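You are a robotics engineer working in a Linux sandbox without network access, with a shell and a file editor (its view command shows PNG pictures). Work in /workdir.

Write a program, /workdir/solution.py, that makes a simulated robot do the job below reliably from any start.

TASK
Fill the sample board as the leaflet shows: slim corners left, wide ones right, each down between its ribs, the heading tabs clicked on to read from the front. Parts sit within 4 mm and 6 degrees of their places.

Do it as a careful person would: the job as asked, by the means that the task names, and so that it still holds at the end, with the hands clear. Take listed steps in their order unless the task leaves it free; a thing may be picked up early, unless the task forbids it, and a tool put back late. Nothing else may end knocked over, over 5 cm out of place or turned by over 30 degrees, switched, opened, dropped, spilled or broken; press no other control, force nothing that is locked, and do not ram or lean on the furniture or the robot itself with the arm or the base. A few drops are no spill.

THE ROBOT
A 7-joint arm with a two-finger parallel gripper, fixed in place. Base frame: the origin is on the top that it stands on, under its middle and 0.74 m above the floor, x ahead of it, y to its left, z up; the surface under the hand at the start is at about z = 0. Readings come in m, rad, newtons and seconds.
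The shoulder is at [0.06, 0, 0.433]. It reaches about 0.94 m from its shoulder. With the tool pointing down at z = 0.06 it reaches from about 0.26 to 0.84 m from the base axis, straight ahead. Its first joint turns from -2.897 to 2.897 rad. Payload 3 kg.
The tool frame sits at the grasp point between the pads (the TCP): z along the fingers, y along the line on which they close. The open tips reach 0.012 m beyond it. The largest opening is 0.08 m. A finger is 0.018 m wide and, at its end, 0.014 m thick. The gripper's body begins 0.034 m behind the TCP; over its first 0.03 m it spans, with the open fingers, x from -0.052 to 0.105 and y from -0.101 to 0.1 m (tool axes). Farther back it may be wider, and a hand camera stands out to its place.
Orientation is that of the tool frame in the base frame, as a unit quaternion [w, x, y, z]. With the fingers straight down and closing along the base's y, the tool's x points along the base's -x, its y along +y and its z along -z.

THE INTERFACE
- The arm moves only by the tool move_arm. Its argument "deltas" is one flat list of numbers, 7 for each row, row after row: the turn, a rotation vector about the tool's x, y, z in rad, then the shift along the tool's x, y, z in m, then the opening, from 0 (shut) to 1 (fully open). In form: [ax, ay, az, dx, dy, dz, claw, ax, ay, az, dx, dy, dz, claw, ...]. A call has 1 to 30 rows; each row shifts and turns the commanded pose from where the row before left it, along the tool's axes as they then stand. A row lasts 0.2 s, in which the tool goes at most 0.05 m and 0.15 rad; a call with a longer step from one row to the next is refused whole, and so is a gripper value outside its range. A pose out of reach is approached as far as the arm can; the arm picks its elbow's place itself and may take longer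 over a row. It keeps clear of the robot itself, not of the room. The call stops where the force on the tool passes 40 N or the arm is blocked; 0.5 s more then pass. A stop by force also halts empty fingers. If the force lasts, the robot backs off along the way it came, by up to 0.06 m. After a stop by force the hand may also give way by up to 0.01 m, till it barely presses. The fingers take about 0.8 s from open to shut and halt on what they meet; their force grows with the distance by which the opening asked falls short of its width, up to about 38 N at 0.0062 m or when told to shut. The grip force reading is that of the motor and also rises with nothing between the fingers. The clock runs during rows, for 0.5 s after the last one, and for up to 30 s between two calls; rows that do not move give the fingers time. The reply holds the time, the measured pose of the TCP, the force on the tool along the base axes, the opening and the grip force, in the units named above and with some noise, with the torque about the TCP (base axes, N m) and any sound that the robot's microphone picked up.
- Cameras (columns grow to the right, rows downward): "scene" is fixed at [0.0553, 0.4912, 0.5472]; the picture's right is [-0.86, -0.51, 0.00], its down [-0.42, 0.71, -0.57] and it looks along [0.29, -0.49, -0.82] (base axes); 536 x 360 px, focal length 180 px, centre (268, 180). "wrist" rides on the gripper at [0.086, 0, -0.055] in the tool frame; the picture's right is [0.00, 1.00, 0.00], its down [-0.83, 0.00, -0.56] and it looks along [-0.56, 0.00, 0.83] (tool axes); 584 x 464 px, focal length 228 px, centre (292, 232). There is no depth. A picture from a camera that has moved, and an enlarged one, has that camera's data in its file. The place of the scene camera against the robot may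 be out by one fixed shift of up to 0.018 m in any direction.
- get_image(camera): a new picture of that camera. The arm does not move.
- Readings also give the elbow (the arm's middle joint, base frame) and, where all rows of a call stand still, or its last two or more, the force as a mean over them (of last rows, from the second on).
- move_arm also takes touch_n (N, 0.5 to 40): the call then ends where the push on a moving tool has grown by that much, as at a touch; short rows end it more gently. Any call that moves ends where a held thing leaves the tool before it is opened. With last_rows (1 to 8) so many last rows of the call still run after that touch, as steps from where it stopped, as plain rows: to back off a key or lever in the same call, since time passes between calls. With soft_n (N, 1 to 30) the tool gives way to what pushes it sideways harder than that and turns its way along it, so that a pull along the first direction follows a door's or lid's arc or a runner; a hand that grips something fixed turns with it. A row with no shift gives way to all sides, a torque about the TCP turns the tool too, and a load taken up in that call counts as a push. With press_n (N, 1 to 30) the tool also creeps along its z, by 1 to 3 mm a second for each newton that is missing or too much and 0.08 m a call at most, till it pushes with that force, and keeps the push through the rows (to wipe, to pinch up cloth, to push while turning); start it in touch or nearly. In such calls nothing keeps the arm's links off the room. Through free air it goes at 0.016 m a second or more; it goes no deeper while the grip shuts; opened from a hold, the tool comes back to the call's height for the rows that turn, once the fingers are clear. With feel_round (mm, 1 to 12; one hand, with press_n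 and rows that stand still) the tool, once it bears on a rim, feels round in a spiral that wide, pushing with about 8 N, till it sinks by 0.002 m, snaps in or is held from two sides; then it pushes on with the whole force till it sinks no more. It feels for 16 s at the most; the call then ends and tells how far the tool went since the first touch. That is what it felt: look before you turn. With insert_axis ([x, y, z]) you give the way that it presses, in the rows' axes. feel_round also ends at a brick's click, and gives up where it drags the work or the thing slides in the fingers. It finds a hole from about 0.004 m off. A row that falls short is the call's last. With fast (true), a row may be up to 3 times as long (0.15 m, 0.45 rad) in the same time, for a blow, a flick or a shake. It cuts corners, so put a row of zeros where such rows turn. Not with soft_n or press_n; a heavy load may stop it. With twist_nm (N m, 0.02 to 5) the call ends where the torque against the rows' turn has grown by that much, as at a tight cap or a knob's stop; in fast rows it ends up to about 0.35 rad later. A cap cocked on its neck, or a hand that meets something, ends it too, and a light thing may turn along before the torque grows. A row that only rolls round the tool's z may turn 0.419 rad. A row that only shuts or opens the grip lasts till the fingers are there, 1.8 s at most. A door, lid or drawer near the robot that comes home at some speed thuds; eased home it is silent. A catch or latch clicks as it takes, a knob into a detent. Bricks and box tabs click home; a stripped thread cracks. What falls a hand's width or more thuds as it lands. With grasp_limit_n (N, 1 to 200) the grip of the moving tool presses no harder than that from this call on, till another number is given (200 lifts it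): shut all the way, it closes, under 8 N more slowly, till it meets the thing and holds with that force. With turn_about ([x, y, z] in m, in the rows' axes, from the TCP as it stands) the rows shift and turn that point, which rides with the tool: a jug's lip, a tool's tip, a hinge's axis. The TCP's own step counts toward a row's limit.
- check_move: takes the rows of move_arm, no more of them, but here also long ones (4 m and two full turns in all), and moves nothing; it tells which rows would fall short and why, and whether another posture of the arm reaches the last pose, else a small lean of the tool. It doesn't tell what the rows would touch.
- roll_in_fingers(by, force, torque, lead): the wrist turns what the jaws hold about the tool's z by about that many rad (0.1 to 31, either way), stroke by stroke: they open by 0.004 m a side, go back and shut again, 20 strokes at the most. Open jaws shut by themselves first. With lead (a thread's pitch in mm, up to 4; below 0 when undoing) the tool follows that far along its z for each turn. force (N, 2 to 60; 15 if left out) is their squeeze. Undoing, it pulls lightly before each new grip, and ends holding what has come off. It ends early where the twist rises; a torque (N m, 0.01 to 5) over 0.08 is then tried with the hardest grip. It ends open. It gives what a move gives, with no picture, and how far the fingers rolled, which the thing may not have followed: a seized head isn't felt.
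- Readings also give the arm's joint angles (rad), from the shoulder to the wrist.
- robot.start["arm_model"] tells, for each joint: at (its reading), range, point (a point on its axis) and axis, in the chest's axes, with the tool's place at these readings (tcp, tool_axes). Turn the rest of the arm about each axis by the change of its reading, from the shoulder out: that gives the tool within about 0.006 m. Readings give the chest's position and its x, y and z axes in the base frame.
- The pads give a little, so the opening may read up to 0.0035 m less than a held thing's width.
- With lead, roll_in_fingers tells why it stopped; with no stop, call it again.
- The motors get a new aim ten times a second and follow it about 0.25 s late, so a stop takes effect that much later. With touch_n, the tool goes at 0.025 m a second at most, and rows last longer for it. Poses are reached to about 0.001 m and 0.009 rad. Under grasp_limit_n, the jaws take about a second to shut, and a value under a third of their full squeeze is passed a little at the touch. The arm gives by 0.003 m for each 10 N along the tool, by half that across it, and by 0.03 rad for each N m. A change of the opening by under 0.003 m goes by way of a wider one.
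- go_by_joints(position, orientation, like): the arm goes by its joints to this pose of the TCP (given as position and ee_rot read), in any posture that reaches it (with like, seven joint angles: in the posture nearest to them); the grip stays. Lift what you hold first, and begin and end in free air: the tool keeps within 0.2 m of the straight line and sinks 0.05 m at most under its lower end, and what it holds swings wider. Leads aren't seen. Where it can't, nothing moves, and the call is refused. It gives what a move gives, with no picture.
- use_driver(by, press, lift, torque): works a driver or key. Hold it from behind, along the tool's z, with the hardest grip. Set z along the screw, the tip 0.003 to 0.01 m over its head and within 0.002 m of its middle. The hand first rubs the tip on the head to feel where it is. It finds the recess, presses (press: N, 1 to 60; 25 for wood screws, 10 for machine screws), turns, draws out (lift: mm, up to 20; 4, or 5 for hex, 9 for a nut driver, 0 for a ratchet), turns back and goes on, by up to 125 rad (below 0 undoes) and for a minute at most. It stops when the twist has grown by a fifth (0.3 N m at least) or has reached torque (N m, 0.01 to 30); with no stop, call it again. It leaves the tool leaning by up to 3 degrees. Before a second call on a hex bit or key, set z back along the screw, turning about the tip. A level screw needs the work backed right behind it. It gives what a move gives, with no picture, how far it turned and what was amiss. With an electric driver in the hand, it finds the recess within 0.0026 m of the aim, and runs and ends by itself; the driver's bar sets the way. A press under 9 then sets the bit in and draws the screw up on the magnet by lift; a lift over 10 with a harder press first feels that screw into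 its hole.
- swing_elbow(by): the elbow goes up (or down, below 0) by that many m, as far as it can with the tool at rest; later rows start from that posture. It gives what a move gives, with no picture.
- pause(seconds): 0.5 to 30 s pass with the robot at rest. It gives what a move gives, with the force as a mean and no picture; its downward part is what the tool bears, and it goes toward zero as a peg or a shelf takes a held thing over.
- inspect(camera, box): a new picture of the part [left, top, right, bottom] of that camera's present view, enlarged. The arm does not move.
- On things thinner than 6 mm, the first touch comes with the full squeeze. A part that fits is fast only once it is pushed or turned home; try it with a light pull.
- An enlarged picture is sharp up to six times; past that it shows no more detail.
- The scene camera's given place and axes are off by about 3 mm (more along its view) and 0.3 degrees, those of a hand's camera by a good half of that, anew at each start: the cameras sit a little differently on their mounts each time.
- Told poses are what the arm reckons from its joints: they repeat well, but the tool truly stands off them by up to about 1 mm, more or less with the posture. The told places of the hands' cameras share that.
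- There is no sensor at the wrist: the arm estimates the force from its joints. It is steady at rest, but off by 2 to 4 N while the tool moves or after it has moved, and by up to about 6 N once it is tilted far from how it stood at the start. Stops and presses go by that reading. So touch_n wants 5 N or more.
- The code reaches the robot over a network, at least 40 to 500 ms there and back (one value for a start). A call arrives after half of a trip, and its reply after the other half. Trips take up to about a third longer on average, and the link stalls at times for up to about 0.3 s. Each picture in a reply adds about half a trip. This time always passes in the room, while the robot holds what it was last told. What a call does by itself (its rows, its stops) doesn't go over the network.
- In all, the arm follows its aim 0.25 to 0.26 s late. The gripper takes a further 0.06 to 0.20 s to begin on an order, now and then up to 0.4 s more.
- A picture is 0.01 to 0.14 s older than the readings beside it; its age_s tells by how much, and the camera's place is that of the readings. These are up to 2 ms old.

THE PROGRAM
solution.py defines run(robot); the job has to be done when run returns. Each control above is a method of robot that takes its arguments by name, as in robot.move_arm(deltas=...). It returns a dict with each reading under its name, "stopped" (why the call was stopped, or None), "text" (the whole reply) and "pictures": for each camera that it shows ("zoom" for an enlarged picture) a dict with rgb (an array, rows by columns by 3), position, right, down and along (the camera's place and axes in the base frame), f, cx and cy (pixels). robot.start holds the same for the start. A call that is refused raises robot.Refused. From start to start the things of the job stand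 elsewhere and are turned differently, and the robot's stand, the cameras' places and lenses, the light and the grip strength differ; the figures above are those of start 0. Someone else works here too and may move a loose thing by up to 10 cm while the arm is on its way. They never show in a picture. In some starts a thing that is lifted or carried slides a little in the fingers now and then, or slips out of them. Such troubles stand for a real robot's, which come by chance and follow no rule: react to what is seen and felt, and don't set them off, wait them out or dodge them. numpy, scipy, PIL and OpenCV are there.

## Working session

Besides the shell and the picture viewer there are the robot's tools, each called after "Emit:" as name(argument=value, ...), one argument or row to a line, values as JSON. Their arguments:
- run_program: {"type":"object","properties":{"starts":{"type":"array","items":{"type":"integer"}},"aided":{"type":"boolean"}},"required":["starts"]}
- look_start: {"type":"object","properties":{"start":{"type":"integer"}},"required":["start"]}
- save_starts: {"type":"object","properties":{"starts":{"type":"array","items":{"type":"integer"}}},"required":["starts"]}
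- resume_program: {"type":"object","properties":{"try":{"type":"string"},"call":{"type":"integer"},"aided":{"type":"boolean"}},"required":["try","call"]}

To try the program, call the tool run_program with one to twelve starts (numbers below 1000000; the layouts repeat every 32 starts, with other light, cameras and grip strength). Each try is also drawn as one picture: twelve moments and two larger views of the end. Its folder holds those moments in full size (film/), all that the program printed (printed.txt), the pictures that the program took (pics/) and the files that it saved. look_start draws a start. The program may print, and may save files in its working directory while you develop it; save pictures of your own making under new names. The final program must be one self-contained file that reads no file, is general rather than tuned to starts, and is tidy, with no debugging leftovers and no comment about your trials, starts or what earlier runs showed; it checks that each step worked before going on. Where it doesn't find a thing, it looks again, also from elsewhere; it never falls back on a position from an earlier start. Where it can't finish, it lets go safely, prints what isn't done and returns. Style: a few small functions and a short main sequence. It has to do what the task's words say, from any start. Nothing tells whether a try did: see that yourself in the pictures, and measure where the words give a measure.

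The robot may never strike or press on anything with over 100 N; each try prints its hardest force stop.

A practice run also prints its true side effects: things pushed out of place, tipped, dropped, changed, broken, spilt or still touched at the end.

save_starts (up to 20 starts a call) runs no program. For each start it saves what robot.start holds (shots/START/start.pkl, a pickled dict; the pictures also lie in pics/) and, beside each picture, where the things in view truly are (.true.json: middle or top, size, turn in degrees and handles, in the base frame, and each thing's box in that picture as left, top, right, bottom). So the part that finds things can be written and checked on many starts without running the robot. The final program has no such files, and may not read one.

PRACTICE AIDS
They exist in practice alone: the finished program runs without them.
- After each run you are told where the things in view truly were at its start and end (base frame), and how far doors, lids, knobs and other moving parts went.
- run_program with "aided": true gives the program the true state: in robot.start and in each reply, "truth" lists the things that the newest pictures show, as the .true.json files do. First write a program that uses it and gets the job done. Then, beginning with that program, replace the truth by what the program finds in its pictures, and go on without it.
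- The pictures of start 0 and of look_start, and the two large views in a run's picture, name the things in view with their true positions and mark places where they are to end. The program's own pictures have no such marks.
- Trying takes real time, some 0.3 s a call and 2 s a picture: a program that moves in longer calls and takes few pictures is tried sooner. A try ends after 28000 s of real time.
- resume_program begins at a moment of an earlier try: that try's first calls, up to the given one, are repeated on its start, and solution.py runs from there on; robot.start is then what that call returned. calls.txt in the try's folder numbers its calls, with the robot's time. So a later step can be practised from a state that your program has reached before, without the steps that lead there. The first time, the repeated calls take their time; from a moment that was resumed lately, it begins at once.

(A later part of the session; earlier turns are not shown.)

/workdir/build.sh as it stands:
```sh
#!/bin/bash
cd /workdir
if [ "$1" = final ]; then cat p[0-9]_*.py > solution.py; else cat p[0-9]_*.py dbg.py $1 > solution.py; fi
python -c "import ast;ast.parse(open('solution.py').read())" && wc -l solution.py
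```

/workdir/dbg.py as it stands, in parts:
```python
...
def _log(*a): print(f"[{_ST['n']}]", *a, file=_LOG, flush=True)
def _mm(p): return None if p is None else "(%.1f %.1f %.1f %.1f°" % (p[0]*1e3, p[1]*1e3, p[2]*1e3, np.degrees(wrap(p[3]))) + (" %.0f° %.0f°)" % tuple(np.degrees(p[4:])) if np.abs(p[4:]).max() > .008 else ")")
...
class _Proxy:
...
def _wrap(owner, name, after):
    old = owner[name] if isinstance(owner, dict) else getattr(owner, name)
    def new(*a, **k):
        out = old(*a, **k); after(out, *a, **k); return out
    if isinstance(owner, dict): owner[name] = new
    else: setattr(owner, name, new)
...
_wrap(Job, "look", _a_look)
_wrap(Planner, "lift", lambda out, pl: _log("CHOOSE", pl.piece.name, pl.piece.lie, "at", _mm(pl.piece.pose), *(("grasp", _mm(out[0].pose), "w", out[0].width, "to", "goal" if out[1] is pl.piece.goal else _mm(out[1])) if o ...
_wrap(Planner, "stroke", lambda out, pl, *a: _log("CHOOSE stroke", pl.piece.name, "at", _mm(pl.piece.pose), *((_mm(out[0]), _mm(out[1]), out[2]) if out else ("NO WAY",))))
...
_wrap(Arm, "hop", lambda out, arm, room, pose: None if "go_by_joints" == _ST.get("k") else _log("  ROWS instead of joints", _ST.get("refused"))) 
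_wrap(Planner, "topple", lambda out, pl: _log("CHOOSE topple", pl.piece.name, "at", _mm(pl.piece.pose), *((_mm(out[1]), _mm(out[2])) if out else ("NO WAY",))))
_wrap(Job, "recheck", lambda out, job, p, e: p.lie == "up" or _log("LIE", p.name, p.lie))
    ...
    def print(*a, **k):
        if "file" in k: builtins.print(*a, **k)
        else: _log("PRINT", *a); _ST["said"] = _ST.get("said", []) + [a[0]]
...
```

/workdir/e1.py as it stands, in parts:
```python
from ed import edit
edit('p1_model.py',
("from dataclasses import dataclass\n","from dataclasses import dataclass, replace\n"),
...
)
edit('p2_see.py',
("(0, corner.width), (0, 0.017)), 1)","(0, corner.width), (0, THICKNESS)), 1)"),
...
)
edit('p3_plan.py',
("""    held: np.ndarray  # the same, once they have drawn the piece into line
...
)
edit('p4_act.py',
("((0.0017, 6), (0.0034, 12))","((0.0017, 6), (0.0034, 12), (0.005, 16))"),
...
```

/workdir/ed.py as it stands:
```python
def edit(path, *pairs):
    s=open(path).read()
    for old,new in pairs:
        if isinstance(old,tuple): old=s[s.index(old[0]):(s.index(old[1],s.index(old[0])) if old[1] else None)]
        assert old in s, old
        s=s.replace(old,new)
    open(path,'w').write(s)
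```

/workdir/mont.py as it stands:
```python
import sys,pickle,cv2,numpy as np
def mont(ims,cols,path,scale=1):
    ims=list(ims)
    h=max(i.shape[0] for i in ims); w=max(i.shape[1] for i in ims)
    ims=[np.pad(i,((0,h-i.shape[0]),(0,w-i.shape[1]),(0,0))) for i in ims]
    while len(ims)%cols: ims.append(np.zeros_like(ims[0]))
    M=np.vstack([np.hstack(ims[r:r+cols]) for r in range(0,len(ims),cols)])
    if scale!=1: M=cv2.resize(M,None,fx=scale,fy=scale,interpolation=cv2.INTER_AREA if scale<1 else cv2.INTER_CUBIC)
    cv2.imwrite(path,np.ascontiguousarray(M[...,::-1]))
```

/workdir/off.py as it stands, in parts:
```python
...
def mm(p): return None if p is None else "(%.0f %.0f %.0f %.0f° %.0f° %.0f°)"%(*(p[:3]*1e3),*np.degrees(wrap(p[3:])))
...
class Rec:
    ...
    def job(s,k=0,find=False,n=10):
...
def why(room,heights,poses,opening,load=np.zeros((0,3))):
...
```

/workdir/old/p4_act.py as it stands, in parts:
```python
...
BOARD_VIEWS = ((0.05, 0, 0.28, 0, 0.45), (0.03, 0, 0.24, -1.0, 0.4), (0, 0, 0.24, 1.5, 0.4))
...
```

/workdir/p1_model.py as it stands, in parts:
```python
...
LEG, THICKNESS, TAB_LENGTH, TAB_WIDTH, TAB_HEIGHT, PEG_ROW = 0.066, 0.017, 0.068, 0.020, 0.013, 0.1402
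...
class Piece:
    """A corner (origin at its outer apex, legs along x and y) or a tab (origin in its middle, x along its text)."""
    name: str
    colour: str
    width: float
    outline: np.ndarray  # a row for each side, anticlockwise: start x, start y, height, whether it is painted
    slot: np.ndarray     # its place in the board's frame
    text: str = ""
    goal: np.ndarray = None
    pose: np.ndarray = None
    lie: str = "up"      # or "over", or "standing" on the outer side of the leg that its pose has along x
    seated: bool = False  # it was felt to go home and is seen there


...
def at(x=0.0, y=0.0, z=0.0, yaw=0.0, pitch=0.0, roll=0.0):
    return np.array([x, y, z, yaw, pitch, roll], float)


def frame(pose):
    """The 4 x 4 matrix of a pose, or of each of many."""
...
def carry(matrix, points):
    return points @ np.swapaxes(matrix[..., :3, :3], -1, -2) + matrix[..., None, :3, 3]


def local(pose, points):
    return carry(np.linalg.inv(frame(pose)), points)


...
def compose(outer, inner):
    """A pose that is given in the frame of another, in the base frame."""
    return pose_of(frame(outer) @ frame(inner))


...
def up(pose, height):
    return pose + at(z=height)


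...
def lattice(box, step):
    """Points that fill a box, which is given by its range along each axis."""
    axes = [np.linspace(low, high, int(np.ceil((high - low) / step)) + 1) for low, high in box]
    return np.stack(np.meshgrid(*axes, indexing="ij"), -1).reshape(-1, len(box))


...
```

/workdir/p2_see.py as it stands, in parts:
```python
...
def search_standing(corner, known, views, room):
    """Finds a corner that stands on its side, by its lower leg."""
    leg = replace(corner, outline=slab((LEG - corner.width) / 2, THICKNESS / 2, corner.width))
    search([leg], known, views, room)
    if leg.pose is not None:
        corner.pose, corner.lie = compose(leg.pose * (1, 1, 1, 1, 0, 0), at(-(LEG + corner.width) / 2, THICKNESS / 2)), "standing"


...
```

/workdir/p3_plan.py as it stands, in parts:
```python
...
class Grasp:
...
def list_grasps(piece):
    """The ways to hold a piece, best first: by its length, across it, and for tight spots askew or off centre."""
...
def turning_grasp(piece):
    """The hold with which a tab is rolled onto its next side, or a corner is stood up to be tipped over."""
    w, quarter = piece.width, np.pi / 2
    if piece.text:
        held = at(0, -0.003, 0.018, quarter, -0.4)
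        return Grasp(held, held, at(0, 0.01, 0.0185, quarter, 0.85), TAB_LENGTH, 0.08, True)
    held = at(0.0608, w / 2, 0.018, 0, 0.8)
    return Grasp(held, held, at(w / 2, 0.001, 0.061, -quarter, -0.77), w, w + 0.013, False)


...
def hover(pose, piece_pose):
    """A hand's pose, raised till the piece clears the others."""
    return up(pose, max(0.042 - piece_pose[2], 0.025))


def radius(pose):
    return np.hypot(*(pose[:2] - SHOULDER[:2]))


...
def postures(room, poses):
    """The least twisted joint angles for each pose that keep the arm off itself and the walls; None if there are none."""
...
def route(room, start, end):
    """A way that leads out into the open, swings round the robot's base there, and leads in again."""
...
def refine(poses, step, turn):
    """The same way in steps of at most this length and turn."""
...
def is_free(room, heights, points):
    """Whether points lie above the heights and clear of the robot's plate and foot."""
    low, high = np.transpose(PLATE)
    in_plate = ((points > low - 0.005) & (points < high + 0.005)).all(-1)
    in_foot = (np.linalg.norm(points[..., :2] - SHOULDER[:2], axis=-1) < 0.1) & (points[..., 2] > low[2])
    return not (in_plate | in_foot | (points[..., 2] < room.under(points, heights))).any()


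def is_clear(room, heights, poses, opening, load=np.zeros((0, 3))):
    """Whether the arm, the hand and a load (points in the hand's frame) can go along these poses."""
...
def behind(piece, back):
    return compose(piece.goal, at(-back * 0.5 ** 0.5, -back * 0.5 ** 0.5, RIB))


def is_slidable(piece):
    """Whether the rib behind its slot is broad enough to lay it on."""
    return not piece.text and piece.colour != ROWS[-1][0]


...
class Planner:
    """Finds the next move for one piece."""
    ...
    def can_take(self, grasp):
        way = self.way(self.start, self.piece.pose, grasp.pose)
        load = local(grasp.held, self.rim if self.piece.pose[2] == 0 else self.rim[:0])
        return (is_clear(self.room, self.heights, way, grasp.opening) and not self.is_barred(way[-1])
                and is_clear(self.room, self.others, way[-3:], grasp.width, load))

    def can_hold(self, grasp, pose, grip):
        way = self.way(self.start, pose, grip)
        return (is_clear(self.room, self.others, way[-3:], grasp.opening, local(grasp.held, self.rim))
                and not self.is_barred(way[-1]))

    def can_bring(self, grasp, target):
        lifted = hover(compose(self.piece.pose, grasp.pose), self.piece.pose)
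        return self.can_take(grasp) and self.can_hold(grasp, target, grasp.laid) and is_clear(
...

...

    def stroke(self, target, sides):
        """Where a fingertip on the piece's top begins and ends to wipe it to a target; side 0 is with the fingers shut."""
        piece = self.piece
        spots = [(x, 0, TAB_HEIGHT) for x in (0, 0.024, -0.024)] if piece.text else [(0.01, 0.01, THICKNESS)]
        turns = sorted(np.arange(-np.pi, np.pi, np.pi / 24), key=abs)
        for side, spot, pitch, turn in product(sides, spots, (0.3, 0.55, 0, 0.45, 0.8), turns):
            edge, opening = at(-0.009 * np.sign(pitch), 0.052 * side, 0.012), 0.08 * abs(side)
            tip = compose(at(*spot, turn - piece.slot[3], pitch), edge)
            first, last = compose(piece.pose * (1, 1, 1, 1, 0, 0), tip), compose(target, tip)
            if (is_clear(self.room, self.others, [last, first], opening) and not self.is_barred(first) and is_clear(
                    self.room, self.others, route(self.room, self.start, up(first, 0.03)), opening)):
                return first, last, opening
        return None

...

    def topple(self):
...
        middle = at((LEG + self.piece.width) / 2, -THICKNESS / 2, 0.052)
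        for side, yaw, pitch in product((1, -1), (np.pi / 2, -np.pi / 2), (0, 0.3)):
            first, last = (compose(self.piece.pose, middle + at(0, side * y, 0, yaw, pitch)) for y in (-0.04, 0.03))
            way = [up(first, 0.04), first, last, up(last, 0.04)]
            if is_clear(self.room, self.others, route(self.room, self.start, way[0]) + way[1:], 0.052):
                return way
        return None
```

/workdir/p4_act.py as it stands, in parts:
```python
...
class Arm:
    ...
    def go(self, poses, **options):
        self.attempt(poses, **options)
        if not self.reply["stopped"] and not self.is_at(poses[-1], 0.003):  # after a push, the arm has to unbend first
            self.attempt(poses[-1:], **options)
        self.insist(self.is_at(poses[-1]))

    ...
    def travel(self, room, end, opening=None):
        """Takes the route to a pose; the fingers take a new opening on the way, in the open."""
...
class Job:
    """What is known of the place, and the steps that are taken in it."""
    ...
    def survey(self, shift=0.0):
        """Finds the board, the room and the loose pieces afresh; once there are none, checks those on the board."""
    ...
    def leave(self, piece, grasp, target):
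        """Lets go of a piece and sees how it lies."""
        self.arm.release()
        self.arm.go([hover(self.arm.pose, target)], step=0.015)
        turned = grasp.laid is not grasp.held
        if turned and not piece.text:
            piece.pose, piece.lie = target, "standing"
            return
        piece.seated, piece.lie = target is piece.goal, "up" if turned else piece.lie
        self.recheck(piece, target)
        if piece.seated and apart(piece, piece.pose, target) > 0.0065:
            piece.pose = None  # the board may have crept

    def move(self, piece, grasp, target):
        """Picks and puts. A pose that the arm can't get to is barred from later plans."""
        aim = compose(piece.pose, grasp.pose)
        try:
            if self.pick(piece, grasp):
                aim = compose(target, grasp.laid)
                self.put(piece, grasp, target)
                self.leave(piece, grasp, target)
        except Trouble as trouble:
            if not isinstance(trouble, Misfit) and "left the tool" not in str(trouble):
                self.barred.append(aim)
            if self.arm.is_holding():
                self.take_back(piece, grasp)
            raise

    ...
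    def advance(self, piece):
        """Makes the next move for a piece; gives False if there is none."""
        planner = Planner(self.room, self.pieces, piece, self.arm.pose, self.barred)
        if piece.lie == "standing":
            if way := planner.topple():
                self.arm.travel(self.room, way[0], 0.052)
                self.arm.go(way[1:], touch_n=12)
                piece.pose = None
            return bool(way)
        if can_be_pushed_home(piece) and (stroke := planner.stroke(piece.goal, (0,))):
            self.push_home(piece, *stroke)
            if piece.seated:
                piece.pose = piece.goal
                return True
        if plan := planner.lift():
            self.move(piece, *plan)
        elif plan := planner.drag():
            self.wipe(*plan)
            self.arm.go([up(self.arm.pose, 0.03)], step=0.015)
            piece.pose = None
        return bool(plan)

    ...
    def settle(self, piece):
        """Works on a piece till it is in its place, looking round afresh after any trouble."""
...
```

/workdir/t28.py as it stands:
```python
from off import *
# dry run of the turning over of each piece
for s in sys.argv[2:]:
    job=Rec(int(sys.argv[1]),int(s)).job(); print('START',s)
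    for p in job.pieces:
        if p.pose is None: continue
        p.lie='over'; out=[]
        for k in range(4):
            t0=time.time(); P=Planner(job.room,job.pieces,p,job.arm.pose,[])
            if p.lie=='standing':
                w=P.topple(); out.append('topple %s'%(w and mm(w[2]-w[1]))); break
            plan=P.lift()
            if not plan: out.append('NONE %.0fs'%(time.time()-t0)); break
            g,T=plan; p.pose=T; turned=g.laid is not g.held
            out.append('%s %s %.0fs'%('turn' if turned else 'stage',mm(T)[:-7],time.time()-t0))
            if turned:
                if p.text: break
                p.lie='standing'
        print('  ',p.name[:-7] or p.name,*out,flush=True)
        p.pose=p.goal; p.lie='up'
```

```bash
cd /workdir && cat > e2.py <<'EOF'
from ed import edit
edit('p1_model.py',
("# or \"over\", or \"standing\" on the outer side of the leg that its pose has along x","# or \"over\", or \"standing\": then the pose is the middle of the lower leg, x along it"),)
edit('p2_see.py',
("""        corner.pose, corner.lie = compose(leg.pose * (1, 1, 1, 1, 0, 0), at(-(LEG + corner.width) / 2, THICKNESS / 2)), "standing"
""","""        corner.pose, corner.lie = leg.pose * (1, 1, 1, 1, 0, 0), "standing"
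"""),)
edit('p3_plan.py',
("""    return Grasp(held, held, at(w / 2, 0.001, 0.061, -quarter, -0.77), w, w + 0.013, False)
""","""    return Grasp(held, held, at(LEG - 0.001, w / 2, 0.061, 0, -0.77), w, w + 0.013, False)


def stood_up(corner, pose):
    \"\"\"The pose of a corner that was stood up from this one; its face then looks along -y.\"\"\"
    return compose(pose, at(LEG + THICKNESS / 2, (LEG + corner.width) / 2, 0, np.pi / 2))
"""),
(("    def can_bring(self","    def stroke("),'''    def can_carry(self, grasp, pose, target):
        lifted = hover(compose(pose, grasp.pose), pose)
        return self.can_hold(grasp, target, grasp.laid) and is_clear(
            self.room, self.others, [lifted] + self.way(lifted, target, grasp.laid), grasp.width, local(grasp.held, self.rim))

    def can_bring(self, grasp, target):
        return self.can_take(grasp) and self.can_carry(grasp, self.piece.pose, target)

    def can_turn(self, pose):
        grasp = turning_grasp(self.piece)
        return (self.can_hold(grasp, pose, grasp.held) and self.can_carry(grasp, pose, pose)
                and (self.piece.text or self.topple(stood_up(self.piece, pose))))

    def free_spots(self, turns):
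        """Poses on the bare table with room all round the piece, in easy reach, the nearest first."""
        places = lattice(((0.1, 0.6), (-0.6, 0.6)), 0.025)
        gaps = np.linalg.norm(places - self.piece.pose[:2], axis=1)
        room_needed = (self.rim[:, None] + lattice(((-0.012, 0.012), (-0.012, 0.012), (0, 0)), 0.012)).reshape(-1, 3)
        for place, turn in product(places[np.argsort(gaps)][np.sort(gaps) > 0.04], turns):
            spot = at(*place, 0, self.piece.goal[3] + turn)
            if 0.28 < radius(spot) < 0.52 and is_free(self.room, self.others, carry(frame(spot), room_needed)):
                yield spot

    def endings(self):
        """The grasps with which a piece may be laid in its place, and then those for the rib behind it."""
        piece = self.piece
        targets = [piece.goal] + [behind(piece, back) for back in (0.012, 0.02, 0.027, 0.034, 0.041) if is_slidable(piece)]
        return [(grasp, target) for target in targets for grasp in list_grasps(piece) if grasp.lengthwise]

    def stage(self, suits, turns=(0,)):
        """A grasp and a spot on the table that suits the move after it."""
        grasps = list(islice(filter(self.can_take, list_grasps(self.piece)), 4))
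        spots = filter(suits, self.free_spots(turns)) if grasps else ()
        return next(((grasp, spot) for spot in spots for grasp in grasps if self.can_bring(grasp, spot)), None)

    def lift(self):
        """A grasp and a target: the piece's place, else the rib behind it, else a spot to take it from anew."""
        on_table = self.piece.pose[2] == 0  # only there is its height sure
        for grasp, target in self.endings():
            if on_table and self.can_bring(grasp, target):
                return grasp, target
        seconds = list(islice((grasp for grasp, target in self.endings() if self.can_hold(grasp, target, grasp.laid)), 3))
        if not seconds:
            return None if on_table else self.stage(lambda spot: True)
        return self.stage(lambda spot: any(self.can_hold(grasp, spot, grasp.held) for grasp in seconds))

    def turn(self):
        """The grasp that turns an upset piece where it lies, else a move to a spot where that can be done."""
        grasp = turning_grasp(self.piece)
        if self.can_take(grasp) and self.can_turn(self.piece.pose):
            return grasp, self.piece.pose
        return self.stage(self.can_turn, np.arange(0, 2 * np.pi, np.pi / 4))

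'''),
(("    def topple(self",None),'''    def topple(self, pose):
        """The way of the fingers, one at each end of a standing corner, that tips it over."""
        for side, yaw, pitch in product((1, -1), (-np.pi / 2, np.pi / 2), (0, 0.3)):
            first, last = (compose(pose, at(0, side * y, 0.052, yaw, pitch)) for y in (-0.04, 0.03))
            way = [up(first, 0.04), first, last, up(last, 0.04)]
            if is_clear(self.room, self.others, route(self.room, self.start, way[0]) + way[1:], 0.052):
                return way
        return None
'''),
)
edit('p4_act.py',
("piece.pose, piece.lie = target, \"standing\"","piece.pose, piece.lie = stood_up(piece, target), \"standing\""),
("planner.topple()","planner.topple(piece.pose)"),
("if plan := planner.lift():","if plan := planner.turn() if piece.lie == \"over\" else planner.lift():"),
("""                aim = compose(target, grasp.laid)
""","""                aim = compose(target, grasp.laid)
"""),
)
edit('dbg.py',('_wrap(Planner, "lift", lambda','for _n in ("lift", "turn"): _wrap(Planner, _n, lambda'),
('lambda out, pl: _log("CHOOSE topple"','lambda out, pl, pose: pose is pl.piece.pose and _log("CHOOSE topple"'))
edit('t28.py',("P.topple()","P.topple(p.pose)"),("P.lift()","P.turn()"),("p.lie='standing'\n","p.lie='standing'; p.pose=stood_up(p,T)\n"),("g,T=plan; p.pose=T;","g,T=plan; p.pose=T; job.arm.pose=hover(compose(T,g.laid),T);"),("p.lie='over'; out=[]","p.lie='over'; out=[]; job.arm.pose=at(.4,0,.1,0,.3)"))
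EOF
python e2.py; (timeout 550 python t28.py 19 19 > o28.txt &) ; timeout 550 python t28.py 19 13 20 | sed 's/ 0 0° 0° 0°)//; s/° / /g'; cat o28.txt| sed 's/ 0 0° 0° 0°)//; s/° / /g'
```

```text
START 13
   slim red stage (200 500 0 179 0s turn (200 500 0 179 0s topple (70 -1
   slim brown stage (200 500 0 179 0s turn (200 500 0 179 0s topple (70 -1
   slim gold stage (125 375 0 134 1s turn (125 375 0 134 0s topple (49 -50
   slim white turn (401 486 0 133 0s topple (48 -51
   slim black stage (125 375 0 134 1s turn (125 375 0 134 0s topple (49 -50
   medium red stage (125 375 0 134 1s turn (125 375 0 134 0s topple (49 -50
   medium brown stage (125 375 0 134 1s turn (125 375 0 134 0s topple (49 -50
   medium gold stage (200 500 0 179 0s turn (200 500 0 179 0s topple (70 -1
   medium white stage (200 500 0 179 0s turn (200 500 0 179 0s topple (70 -1
   medium black stage (125 450 0 179 2s turn (125 450 0 179 0s topple (70 -1
   wide red stage (200 500 0 179 0s turn (200 500 0 179 0s topple (70 -1
   wide brown stage (200 500 0 -1 1s turn (200 500 0 -1 0s topple (-70 1
   wide gold stage (125 375 0 134 2s turn (125 375 0 134 0s topple (49 -50
   wide white stage (200 500 0 179 0s turn (200 500 0 179 0s topple (70 -1
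   wide black stage (125 375 0 134 2s turn (125 375 0 134 0s topple (49 -50
   s stage (475 -50 0 -136 1s turn (475 -50 0 -136 0s
   med stage (250 475 0 -46 0s turn (250 475 0 -46 0s
   w stage (475 -50 0 -136 1s turn (475 -50 0 -136 0s
START 20
   slim red stage (200 375 0 136 0s turn (200 375 0 136 0s topple (51 -48
   slim brown stage (175 500 0 -179 0s stage (125 500 0 -179 0s turn (125 500 0 -179 0s topple (70 2
   slim gold stage (125 325 0 136 1s stage (125 375 0 136 0s turn (125 375 0 136 0s topple (51 -48
   slim white turn (385 373 0 127 0s topple (43 -56
   slim black stage (400 325 0 91 1s stage (375 375 0 136 0s turn (375 375 0 136 0s topple (51 -48
   medium red stage (350 350 0 1 1s turn (350 350 0 1 0s topple (-70 -2
   medium brown stage (350 350 0 1 1s turn (350 350 0 1 0s topple (-70 -2
   medium gold stage (375 375 0 136 0s turn (375 375 0 136 0s topple (51 -48
   medium white turn (256 379 0 132 0s topple (47 -52
   medium black stage (125 325 0 136 2s stage (125 375 0 136 0s turn (125 375 0 136 0s topple (51 -48
   wide red stage (375 375 0 136 0s turn (375 375 0 136 0s topple (51 -48
   wide brown stage (375 375 0 136 0s turn (375 375 0 136 0s topple (51 -48
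   wide gold stage (350 -175 0 91 1s turn (350 -175 0 91 0s topple None
   wide white stage (350 425 0 -179 0s stage (300 425 0 -179 0s stage (350 425 0 -179 0s stage (300 425 0 -179 0s
   wide black stage (450 -175 0 91 1s stage (350 -175 0 91 1s turn (350 -175 0 91 0s topple None
   s stage (475 -250 0 -89 0s turn (475 -250 0 -89 0s
   med stage (400 375 0 46 1s turn (400 375 0 46 0s
   w stage (500 -200 0 1 1s turn (500 -200 0 1 0s
START 19
   slim red stage (175 500 0 138 1s turn (175 500 0 138 0s topple (52 -47
   slim brown stage (175 500 0 138 0s turn (175 500 0 138 0s topple (52 -47
   slim gold stage (100 325 0 138 1s turn (100 325 0 138 0s topple (-52 47
   slim white stage (175 500 0 138 0s turn (175 500 0 138 0s topple (52 -47
   slim black stage (100 450 0 -177 2s turn (100 450 0 -177 0s topple (70 4
   medium red stage (100 325 0 138 1s stage (100 375 0 138 0s turn (100 375 0 138 0s topple (52 -47
   medium brown stage (100 325 0 138 1s turn (100 325 0 138 0s topple (-52 47
   medium gold stage (175 500 0 138 0s turn (175 500 0 138 0s topple (52 -47
   medium white turn (263 492 0 149 0s topple (60 -36
   medium black stage (100 325 0 138 2s turn (100 325 0 138 0s topple (-52 47
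   wide red stage (250 475 0 3 0s turn (250 475 0 3 0s topple (-70 -4
   wide brown stage (250 475 0 3 1s turn (250 475 0 3 0s topple (-70 -4
   wide gold stage (250 450 0 3 2s turn (250 450 0 3 0s topple (-70 -4
   wide white stage (250 475 0 3 0s turn (250 475 0 3 0s topple (-70 -4
   wide black stage (100 350 0 138 2s turn (100 350 0 138 0s topple (52 -47
   s stage (450 -100 0 3 1s turn (450 -100 0 3 0s
   med stage (250 475 0 -87 1s turn (250 475 0 -87 0s
   w NONE 1s
```

```bash
cd /workdir && cat > t29.py <<'EOF'
from off import *
job=Rec(19,20).job()
def show(P,way,op):
    print(why(job.room,P.others,way,op)); W=refine(way,.02,.2); J=postures(job.room,W)
    if J is not None:
        k=np.abs(np.diff(J[:,3:],axis=0)).max(1).argmax()
        for w,j in list(zip(W,J))[max(k-2,0):k+4]: print('   ',mm(w),j.round(2))
p=job.pieces[13]
for q in job.pieces[:13]: q.pose=q.goal
p.lie='over'; P=Planner(job.room,job.pieces,p,job.arm.pose,[]); g,T=P.turn(); p.pose=T; st=hover(compose(T,g.laid),T)
P=Planner(job.room,job.pieces,p,st,[]); print(mm(st)); show(P,P.way(st,T,turning_grasp(p).pose),.035)
p=job.pieces[12]; job.pieces[13].pose=job.pieces[13].goal; T=at(.35,-.175,0,np.radians(91)); g=turning_grasp(p); st=hover(compose(T,g.laid),T); p.pose=stood_up(p,T)
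P=Planner(job.room,job.pieces,p,st,[]); print(mm(st))
for yaw in (-np.pi/2,np.pi/2):
  first=compose(p.pose,at(0,-.04,.092,yaw)); show(P,route(job.room,st,first),.052)
EOF
python t29.py
```

```text
(317 413 60 91° 0° 0°)
jump
    (300 413 60 145° 28° 0°) [ 1.39  0.69 -0.26  2.24 -0.76  0.45 -0.64]
    (298 413 60 154° 32° 0°) [ 1.44  0.69 -0.29  2.24 -0.97  0.46 -0.56]
    (295 413 60 163° 37° 0°) [ 1.39  0.69 -0.22  2.24 -1.25  0.53 -0.44]
    (292 413 60 172° 41° 0°) [ 2.26  1.1  -0.8   2.4   0.18  0.05 -1.46]
    (289 413 60 -179° 46° 0°) [ 2.35  1.21 -0.79  2.43  0.37 -0.08 -1.64]
    (289 413 60 -179° 46° 0°) [ 2.35  1.21 -0.79  2.43  0.37 -0.08 -1.64]
(338 -110 103 91° -44° 0°)
jump
    (385 -129 103 91° -44° 0°) [-0.7   0.49  0.09  2.47  0.77  0.86 -2.91]
    (389 -118 100 91° -33° 0°) [-0.64  0.43  0.15  2.56  0.81  0.62 -2.86]
    (393 -107 98 91° -22° 0°) [-0.55  0.4   0.2   2.64  0.84  0.38 -2.79]
    (396 -96 95 91° -11° 0°) [-0.8   0.44  0.41  2.75  0.08  0.06 -2.09]
    (399 -85 92 91° 0° 0°) [-0.25  0.42  0.    2.78  0.   -0.06 -1.84]
    (380 -80 92 91° 0° 0°) [-0.25  0.41  0.    2.84  0.   -0.11 -1.84]
joint 6 [-0.12  0.53 -0.13  2.88 -0.01 -0.52  0.24] at (395 -101 96 -26° -15° 0°)
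```

```bash
cd /workdir && cat > e3.py <<'EOF'
from ed import edit
edit('p3_plan.py',
("""        return (self.can_hold(grasp, pose, grasp.held) and self.can_carry(grasp, pose, pose)
                and (self.piece.text or self.topple(stood_up(self.piece, pose))))
""","""        return (is_clear(self.room, self.others, self.way(self.start, pose, grasp.pose), grasp.opening)
                and self.can_carry(grasp, pose, pose) and (self.piece.text or self.topple(stood_up(self.piece, pose), (1,))))
"""),
("def topple(self, pose):","def topple(self, pose, sides):"),
("product((1, -1), (-np.pi / 2, np.pi / 2), (0, 0.3))","product(sides, (-np.pi / 2, np.pi / 2), (0, 0.3))"),
)
edit('p4_act.py',
("planner.topple(piece.pose)","planner.topple(piece.pose, (1, -1))"),
("""        if turned and not piece.text:
""","""        if turned and not piece.text:
            self.arm.go([up(self.arm.pose, 0.03)])
"""),
("""        planner = Planner(self.room, self.pieces, piece, self.arm.pose, self.barred)
""","""        if piece.lie != "up":  # its odd poses are easier to get to from above
            self.arm.travel(self.room, compose(self.room.board, BOARD_VIEWS[0]))
        planner = Planner(self.room, self.pieces, piece, self.arm.pose, self.barred)
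"""),
)
edit('dbg.py',('lambda out, pl, pose: pose is','lambda out, pl, pose, sides: pose is'))
edit('t28.py',("P.topple(p.pose)","P.topple(p.pose,(1,-1))"),(" job.arm.pose=hover(compose(T,g.laid),T);",""),("job.arm.pose=at(.4,0,.1,0,.3)","job.arm.pose=compose(job.room.board,BOARD_VIEWS[0])"),("w and mm(w[2]-w[1])","w and local(p.pose,w[2][None,:3])[0,1]>0"),
("print('  ',p.name[:-7] or p.name,*out,flush=True)","print(p.name[:-7] or p.name,*[o.split()[0][:2]+('' if 'False' not in o and 'None' not in o else '!') for o in out],end='; ',flush=True)"))
EOF
python e3.py; (timeout 550 python t28.py 19 19 21 > o28.txt; timeout 300 python t28.py 18 2 >> o28.txt ) & timeout 550 python t28.py 19 13 20; timeout 300 python t28.py 18 5 7 10; wait; cat o28.txt
```

```text
START 13
slim red st tu to; slim brown st tu to; slim gold st tu to; slim white tu to; slim black st tu to; medium red st tu to; medium brown st tu to; medium gold st tu to; medium white st tu to; medium black st tu to; wide red st tu to; wide brown st tu to; wide gold st tu to; wide white st tu to; wide black st tu to; s st tu; med st tu; w st tu; START 20
slim red st tu to; slim brown st tu to; slim gold st tu to; slim white tu to; slim black st tu to; medium red st tu to; medium brown st tu to; medium gold st tu to; medium white tu to; medium black st tu to; wide red st tu to; wide brown st tu to; wide gold st tu to; wide white st tu to; wide black st tu to; s st tu; med st tu; w st tu; START 5
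slim red st tu to; slim brown st tu to; slim gold st tu to; slim white st tu to; slim black st tu to; medium red st tu to; medium brown st tu to; medium gold st tu to; medium white st tu to; medium black st tu to; wide red st tu to; wide brown st tu to; wide gold st tu to; wide white st tu to; wide black st tu to; s st tu; med st tu; w st tu; START 7
slim red st tu to; slim brown st tu to; slim gold st tu to; slim white st tu to; slim black st tu to; medium red st tu to; medium brown st tu to; medium gold st tu to; medium white tu to; medium black NO; wide red st tu to; wide brown st tu to; wide gold st tu to; wide white st tu to; wide black st tu to; s st tu; med NO; w st tu; START 10
slim red st tu to; slim brown st tu to; slim gold st tu to; slim white st tu to; slim black st tu to; medium red st tu to; medium brown st tu to; medium gold st tu to; medium white tu to; medium black st tu to; wide red st tu to; wide brown st tu to; wide gold st tu to; wide white st tu to; wide black st tu to; s st tu; med NO; w st tu; START 19
slim red st tu to; slim brown st tu to; slim gold st tu to; slim white st tu to; slim black st tu to; medium red st tu to; medium brown st tu to; medium gold st tu to; medium white tu to; medium black st tu to; wide red st tu to; wide brown st tu to; wide gold st tu to; wide white st tu to; wide black st tu to; s st tu; med st tu; w NO; START 21
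slim red st tu to; slim brown tu to; slim gold st tu to; slim white st tu to; slim black st tu to; medium red st tu to; medium brown st tu to; medium gold st tu to; medium white tu to; medium black st tu to; wide red st tu to; wide brown st tu to; wide gold st tu to; wide white st tu to; wide black st tu to; s st tu; med NO; w st tu; START 2
slim red st tu to; slim brown st tu to; slim gold st tu to; slim white tu to; slim black st tu to; medium red st tu to; medium brown st tu to; medium gold st tu to; medium white st tu to; medium black st tu to; wide red st tu to; wide brown st tu to; wide gold st tu to; wide white st tu to; wide black st tu to; s st tu; med NO; w st tu; 
```

```bash
cd /workdir && cat > x_turn.py <<'EOF'

# dev: turn chosen pieces over first, then let the program put that right
_CAP = 2500
def _main(robot):
    job = Job(robot); job.survey()
    P = {p.name: p for p in job.pieces}
    A = job.room.board[1] > 0
    todo = [("slim brown corner", 0), ("slim black corner", 1), ("wide white corner", 0), ("wide tab", 0), ("medium gold corner", 1)] if A else [("medium black corner", 0), ("wide brown corner", 1), ("slim white corner", 1), ("slim tab", 0), ("wide red corner", 1)]
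    lose = {n: k for n, k in todo}
    old = Job.leave
    def leave(self, piece, *a):
        old(self, piece, *a)
        if piece.lie == "standing" and lose[piece.name]:
            lose[piece.name] = 0; _log("PRINT LOST", _mm(piece.pose)); piece.pose = None
    Job.leave = leave
    for name, _ in todo:
        P[name].lie = "over"; _log("PRINT FORCE", name); job.settle(P[name]); print("settled", name, P[name].seated)
    job.survey()
_run = _main
EOF
./build.sh x_turn.py
```

```text
1231 solution.py
```

Emit:
run_program(
  starts=[12,14],
  aided=true,
)

```text
start 12: the program ran to its end; ended at 2629 s after 1630 calls; force stops 0; side effects: none; picture: runs/020_start12/film.png
truly, at the start (base frame, m): sample board middle [0.356, 0.035, 0.011], turned -86.0 degrees; slim white corner sample middle [0.328, 0.277, 0.009], turned -95.0 degrees; slim brown corner sample middle [0.219, 0.415, 0.009], turned -85.0 degrees; slim red corner sample middle [0.411, 0.284, 0.009], turned -79.0 degrees; medium white corner sample middle [0.246, 0.287, 0.009], turned -92.0 degrees; medium gold corner sample middle [0.441, 0.407, 0.009], turned -90.0 degrees; medium brown corner sample middle [0.441, -0.216, 0.009], turned -89.0 degrees; medium red corner sample middle [0.371, -0.213, 0.009], turned -94.0 degrees; wide black corner sample middle [0.439, -0.337, 0.009], turned -90.0 degrees; wide white corner sample middle [0.369, 0.408, 0.009], turned -92.0 degrees; wide gold corner sample middle [0.519, -0.232, 0.009], turned -89.0 degrees; wide brown corner sample middle [0.522, 0.433, 0.009], turned -105.0 degrees; wide red corner sample middle [0.509, 0.284, 0.009], turned -89.0 degrees; green heading tab middle [0.506, -0.331, 0.007], turned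 -102.0 degrees; blue heading tab middle [0.645, 0.314, 0.007], turned -57.0 degrees; orange heading tab middle [0.597, -0.32, 0.007], turned -95.0 degrees
truly, at the end (base frame, m): sample board middle [0.356, 0.035, 0.011], turned -86.0 degrees; slim black corner sample middle [0.436, 0.147, 0.023], turned 93.0 degrees; slim white corner sample middle [0.328, 0.277, 0.009], turned -95.0 degrees; slim gold corner sample middle [0.371, -0.361, 0.009], turned -90.0 degrees; slim brown corner sample middle [0.284, 0.138, 0.023], turned -86.0 degrees; slim red corner sample middle [0.411, 0.284, 0.009], turned -79.0 degrees; medium black corner sample middle [0.283, -0.385, 0.009], turned -85.0 degrees; medium white corner sample middle [0.246, 0.287, 0.009], turned -92.0 degrees; medium gold corner sample middle [0.34, 0.033, 0.023], turned -86.0 degrees; medium brown corner sample middle [0.441, -0.216, 0.009], turned -89.0 degrees; medium red corner sample middle [0.371, -0.213, 0.009], turned -94.0 degrees; wide black corner sample middle [0.439, -0.337, 0.009], turned -90.0 degrees; wide white corner sample middle [0.396, -0.072, 0.023], turned -86.0 degrees; wide gold corner sample middle [0.519, -0.232, 0.009], turned -89.0 degrees; wide brown corner sample middle [0.522, 0.433, 0.009], turned -105.0 degrees; wide red corner sample middle [0.509, 0.284, 0.009], turned -89.0 degrees
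18 prints; last: settled

start 14: the program ran to its end; ended at 1389 s after 886 calls; force stops 0; side effects: none; picture: runs/020_start14/film.png
truly, at the start (base frame, m): sample board middle [0.363, -0.067, 0.011], turned -90.0 degrees; slim white corner sample middle [0.353, 0.181, 0.009], turned -93.0 degrees; slim brown corner sample middle [0.301, 0.327, 0.009], turned -88.0 degrees; slim red corner sample middle [0.44, 0.195, 0.009], turned -85.0 degrees; medium black corner sample middle [0.205, -0.406, 0.009], turned -97.0 degrees; medium white corner sample middle [0.254, 0.178, 0.009], turned -108.0 degrees; medium gold corner sample middle [0.451, 0.349, 0.009], turned -84.0 degrees; wide white corner sample middle [0.369, 0.308, 0.009], turned -92.0 degrees; wide brown corner sample middle [0.542, 0.335, 0.009], turned -85.0 degrees; wide red corner sample middle [0.509, 0.184, 0.009], turned -89.0 degrees; blue heading tab middle [0.599, 0.233, 0.007], turned -99.0 degrees; sample board leaflet middle [0.648, -0.057, 0.133], turned -90.0 degrees
truly, at the end (base frame, m): sample board middle [0.363, -0.067, 0.011], turned -90.0 degrees; slim black corner sample middle [0.295, -0.327, 0.009], turned -93.0 degrees; slim white corner sample middle [0.398, 0.041, 0.023], turned -90.0 degrees; slim gold corner sample middle [0.334, -0.462, 0.009], turned -77.0 degrees; slim brown corner sample middle [0.301, 0.327, 0.009], turned -88.0 degrees; slim red corner sample middle [0.44, 0.195, 0.009], turned -85.0 degrees; medium black corner sample middle [0.447, -0.067, 0.023], turned -90.0 degrees; medium white corner sample middle [0.254, 0.178, 0.009], turned -108.0 degrees; medium gold corner sample middle [0.451, 0.349, 0.009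], turned -84.0 degrees; medium brown corner sample middle [0.441, -0.316, 0.009], turned -89.0 degrees; medium red corner sample middle [0.372, -0.321, 0.009], turned -89.0 degrees; wide black corner sample middle [0.455, -0.443, 0.009], turned -94.0 degrees; wide white corner sample middle [0.37, 0.31, 0.009], turned -92.0 degrees; wide gold corner sample middle [0.513, -0.33, 0.009], turned -90.0 degrees; wide brown corner sample middle [0.293, -0.176, 0.023], turned -90.0 degrees; wide red corner sample middle [0.324, 0.222, 0.009], turned -136.0 degrees
6 prints; last: settled
```

```bash
cd /workdir && cat > ev.sh <<'EOF'
#!/bin/bash
# ev.sh RUN START NAME-REGEX : what happened to some pieces
grep -E "PRINT|ALERT|CHOOSE|LIE|refit [^b]|Traceback|Error|blocked|40 N|SEAT" runs/$(printf %03d $1)_start$2/log.txt | sed -E 's/ corner//; s/ true-goal.*//; s/\.[0-9]+( |°|\))/\1/g; s/CHOOSE //; s/ moved \([^)]*\)//; s/ w 0 / /' | cut -c1-${3:-130}
EOF
chmod +x ev.sh; ./ev.sh 20 12 | grep -v "^\[[0-9]*\] LIE" | head -120
```

```text
[41] PRINT FORCE slim brown
[44] slim brown over at (247 419 0 141°) grasp (33 6 18 -90°) to (200 375 0 3°)
[50] refit slim brown pic 11 score 0 err (0 -0 0 -0°)
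[65] refit slim brown pic 12 score 0 err (-1 2 0 -2°)
[71] slim brown over at (199 378 0 0°) grasp (60 6 18 0° 46° 0°) to (199 378 0 0°)
[77] refit slim brown pic 13 score 0 err (0 -0 0 0°)
[89] PRINT Trying again: the arm finds no way.
[141] slim brown up at (202 375 0 3°) grasp (33 6 18 90°) to goal
[148] refit slim brown pic 24 score 0 err (1 0 0 0°)
[164] SEAT slim brown True (0 1 -0 0° 0° -0°) False
[167] refit slim brown pic 26 score 0 err (0 1 0 1°)
[167] PRINT settled slim brown True
[167] PRINT FORCE slim black
[174] slim black over at (231 -221 0 143°) grasp (6 33 18 -180°) to (200 -250 0 3°)
[180] refit slim black pic 27 score 0 err (1 -1 0 -0°)
[194] refit slim black pic 28 score 0 err (2 -0 0 0°)
[199] slim black over at (201 -250 0 3°) grasp (60 6 18 0° 46° 0°) to (201 -250 0 3°)
[205] refit slim black pic 29 score 0 err (2 -1 0 0°)
[219] PRINT LOST (274 -206 0 93°)
[271] topple slim black at (275 -209 6 95°) (315 -206 58 5°) (246 -212 58 5°)
[325] slim black up at (269 -246 0 94°) grasp (33 6 18 -90°) to goal
[329] refit slim black pic 50 score 0 err (44 -35 0 -179° -180° 0°)
[332] PRINT Trying again: stopped in row 3: the held thing left the tool.
[383] slim black up at (273 -248 0 94°) grasp (33 6 18 -90°) to goal
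[387] refit slim black pic 61 score 0 err (44 -36 0 -179° -180° 0°)
[398] SEAT slim black True (0 1 0 -0°) False
[402] refit slim black pic 63 score 0 err (57 3 -0 -179° -180° 0°)
[402] PRINT settled slim black True
[402] PRINT FORCE wide white
[404] wide white over at (401 407 0 132°) grasp (33 11 18 -90°) to (325 350 0 3°)
[409] refit wide white pic 64 score 0 err (1 -0 0 -0°)
[424] refit wide white pic 65 score 0 err (0 -0 0 -0°)
[431] wide white over at (326 350 0 4°) grasp (33 11 18 -90°) to (275 350 0 3°)
[439] refit wide white pic 66 score 0 err (0 -0 0 -0°)
[440] PRINT Trying again: stopped in row 2: the force on the tool changed by as much as was asked.
[493] wide white up at (327 351 0 3°) grasp (11 33 18 -0°) to goal
[500] refit wide white pic 77 score 0 err (0 -0 0 -0°)
[516] PRINT Trying again: the wide white has slid in the fingers.
[566] wide white up at (327 350 0 3°) grasp (11 33 18 -0°) to goal
[573] refit wide white pic 89 score 0 err (1 -0 0 0°)
[590] PRINT Trying again: the wide white has slid in the fingers.
[640] wide white up at (326 349 0 4°) grasp (33 11 18 90°) to goal
[647] refit wide white pic 101 score 0 err (1 1 0 -1°)
[648] PRINT Trying again: stopped in row 2: the force on the tool changed by as much as was asked.
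[697] wide white up at (326 349 0 4°) grasp (11 33 18 -0°) to goal
[703] refit wide white pic 112 score 0 err (1 0 0 -0°)
[720] PRINT Trying again: the wide white has slid in the fingers.
[771] wide white up at (326 349 0 3°) grasp (11 33 18 -0°) to goal
[778] refit wide white pic 124 score 0 err (0 0 0 -0°)
[795] PRINT Trying again: the wide white has slid in the fingers.
[845] wide white up at (326 348 0 4°) grasp (11 33 18 -0°) to goal
[852] refit wide white pic 136 score 0 err (1 0 0 0°)
[869] PRINT Trying again: the wide white has slid in the fingers.
[918] wide white up at (326 347 0 4°) grasp (11 33 18 -0°) to goal
[925] refit wide white pic 148 score 0 err (1 -0 0 0°)
[942] PRINT Trying again: the wide white has slid in the fingers.
[994] wide white up at (326 347 0 3°) grasp (11 33 18 -0°) to goal
[1001] refit wide white pic 160 score 0 err (0 0 0 -0°)
[1017] PRINT Trying again: the wide white has slid in the fingers.
[1069] wide white up at (326 346 0 3°) grasp (11 33 18 -0°) to goal
[1075] refit wide white pic 172 score 0 err (1 0 0 0°)
[1091] PRINT Trying again: the wide white has slid in the fingers.
[1142] wide white up at (327 345 0 4°) grasp (11 33 18 -0°) to goal
[1149] refit wide white pic 184 score 0 err (1 -0 0 0°)
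[1165] PRINT Trying again: the wide white has slid in the fingers.
[1216] wide white up at (327 345 0 3°) grasp (11 33 18 -0°) to goal
[1222] refit wide white pic 196 score 0 err (1 0 0 0°)
[1235] SEAT wide white True (-0 0 0 -0°) False
[1238] refit wide white pic 198 score 0 err (-1 3 0 3°)
[1238] PRINT settled wide white True
[1238] PRINT FORCE wide tab
[1243] wide tab over at (600 -321 0 -96°) grasp (0 0 15 90°) to (300 -300 0 -86°)
[1250] refit wide tab pic 199 score 0 err (1 -0 0 -0°)
[1264] refit wide tab pic 200 score 0 err None
[1268] wide tab over at (301 -301 0 -86°) grasp (0 -3 18 90° -23° 0°) to (301 -301 0 -86°)
[1274] refit wide tab pic 201 score 0 err None
[1285] refit wide tab pic 202 score 0 err (3 -2 -3 -2° -90° 0°)
[1289] wide tab over at (308 -304 0 -88°) grasp (0 -3 18 90° -23° 0°) to (308 -304 0 -88°)
[1295] refit wide tab pic 203 score 0 err None
[1306] refit wide tab pic 204 score 0 err (2 -1 0 0° -180° 0°)
[1310] wide tab over at (312 -305 0 -86°) grasp (0 -3 18 90° -23° 0°) to (312 -305 0 -86°)
[1316] refit wide tab pic 205 score 0 err None
[1328] refit wide tab pic 206 score 0 err (0 1 -3 0° -90° 0°)
[1331] wide tab over at (317 -303 0 -87°) grasp (0 0 15 90°) to (250 -275 0 -86°)
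[1336] refit wide tab pic 207 score 0 err None
[1346] refit wide tab pic 208 score 0 err None
[1351] wide tab over at (250 -278 0 -86°) grasp (0 -3 18 90° -23° 0°) to (250 -278 0 -86°)
[1357] refit wide tab pic 209 score 0 err None
[1370] refit wide tab pic 210 score 0 err (1 -0 0 0°)
[1370] wide tab up at (254 -278 0 -86°) grasp (0 0 15 90°) to goal
[1376] refit wide tab pic 211 score 0 err None
[1386] SEAT wide tab True (-1 0 0 0°) True
[1389] refit wide tab pic 213 score 0 err (2 -0 -0 0°)
[1389] PRINT settled wide tab True
[1389] PRINT FORCE medium gold
[1392] medium gold over at (471 407 0 133°) grasp (33 8 18 -90°) to (400 350 0 3°)
[1398] refit medium gold pic 214 score 0 err (1 -0 0 0°)
[1411] refit medium gold pic 215 score 0 err (0 0 0 -0°)
[1416] medium gold over at (401 349 0 3°) grasp (8 33 18 -180°) to (350 350 0 3°)
[1422] refit medium gold pic 216 score 0 err (1 0 0 0°)
[1431] refit medium gold pic 217 score 0 err (1 0 0 0°)
[1435] medium gold over at (350 349 0 3°) grasp (60 8 18 0° 46° 0°) to (350 349 0 3°)
[1440] refit medium gold pic 218 score 0 err (1 -0 0 1°)
[1453] PRINT LOST (421 395 0 93°)
[1504] topple medium gold at (425 394 3 -86°) (386 391 55 -176°) (455 396 55 -176°)
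[1560] medium gold up at (431 356 0 0°) grasp (33 8 18 -90°) to goal
[1567] refit medium gold pic 239 score 0 err (0 1 0 0°)
[1579] SEAT medium gold True (-0 0 0 0°) False
[1582] refit medium gold pic 241 score 0 err (1 -1 0 -1°)
[1582] PRINT settled medium gold True
```

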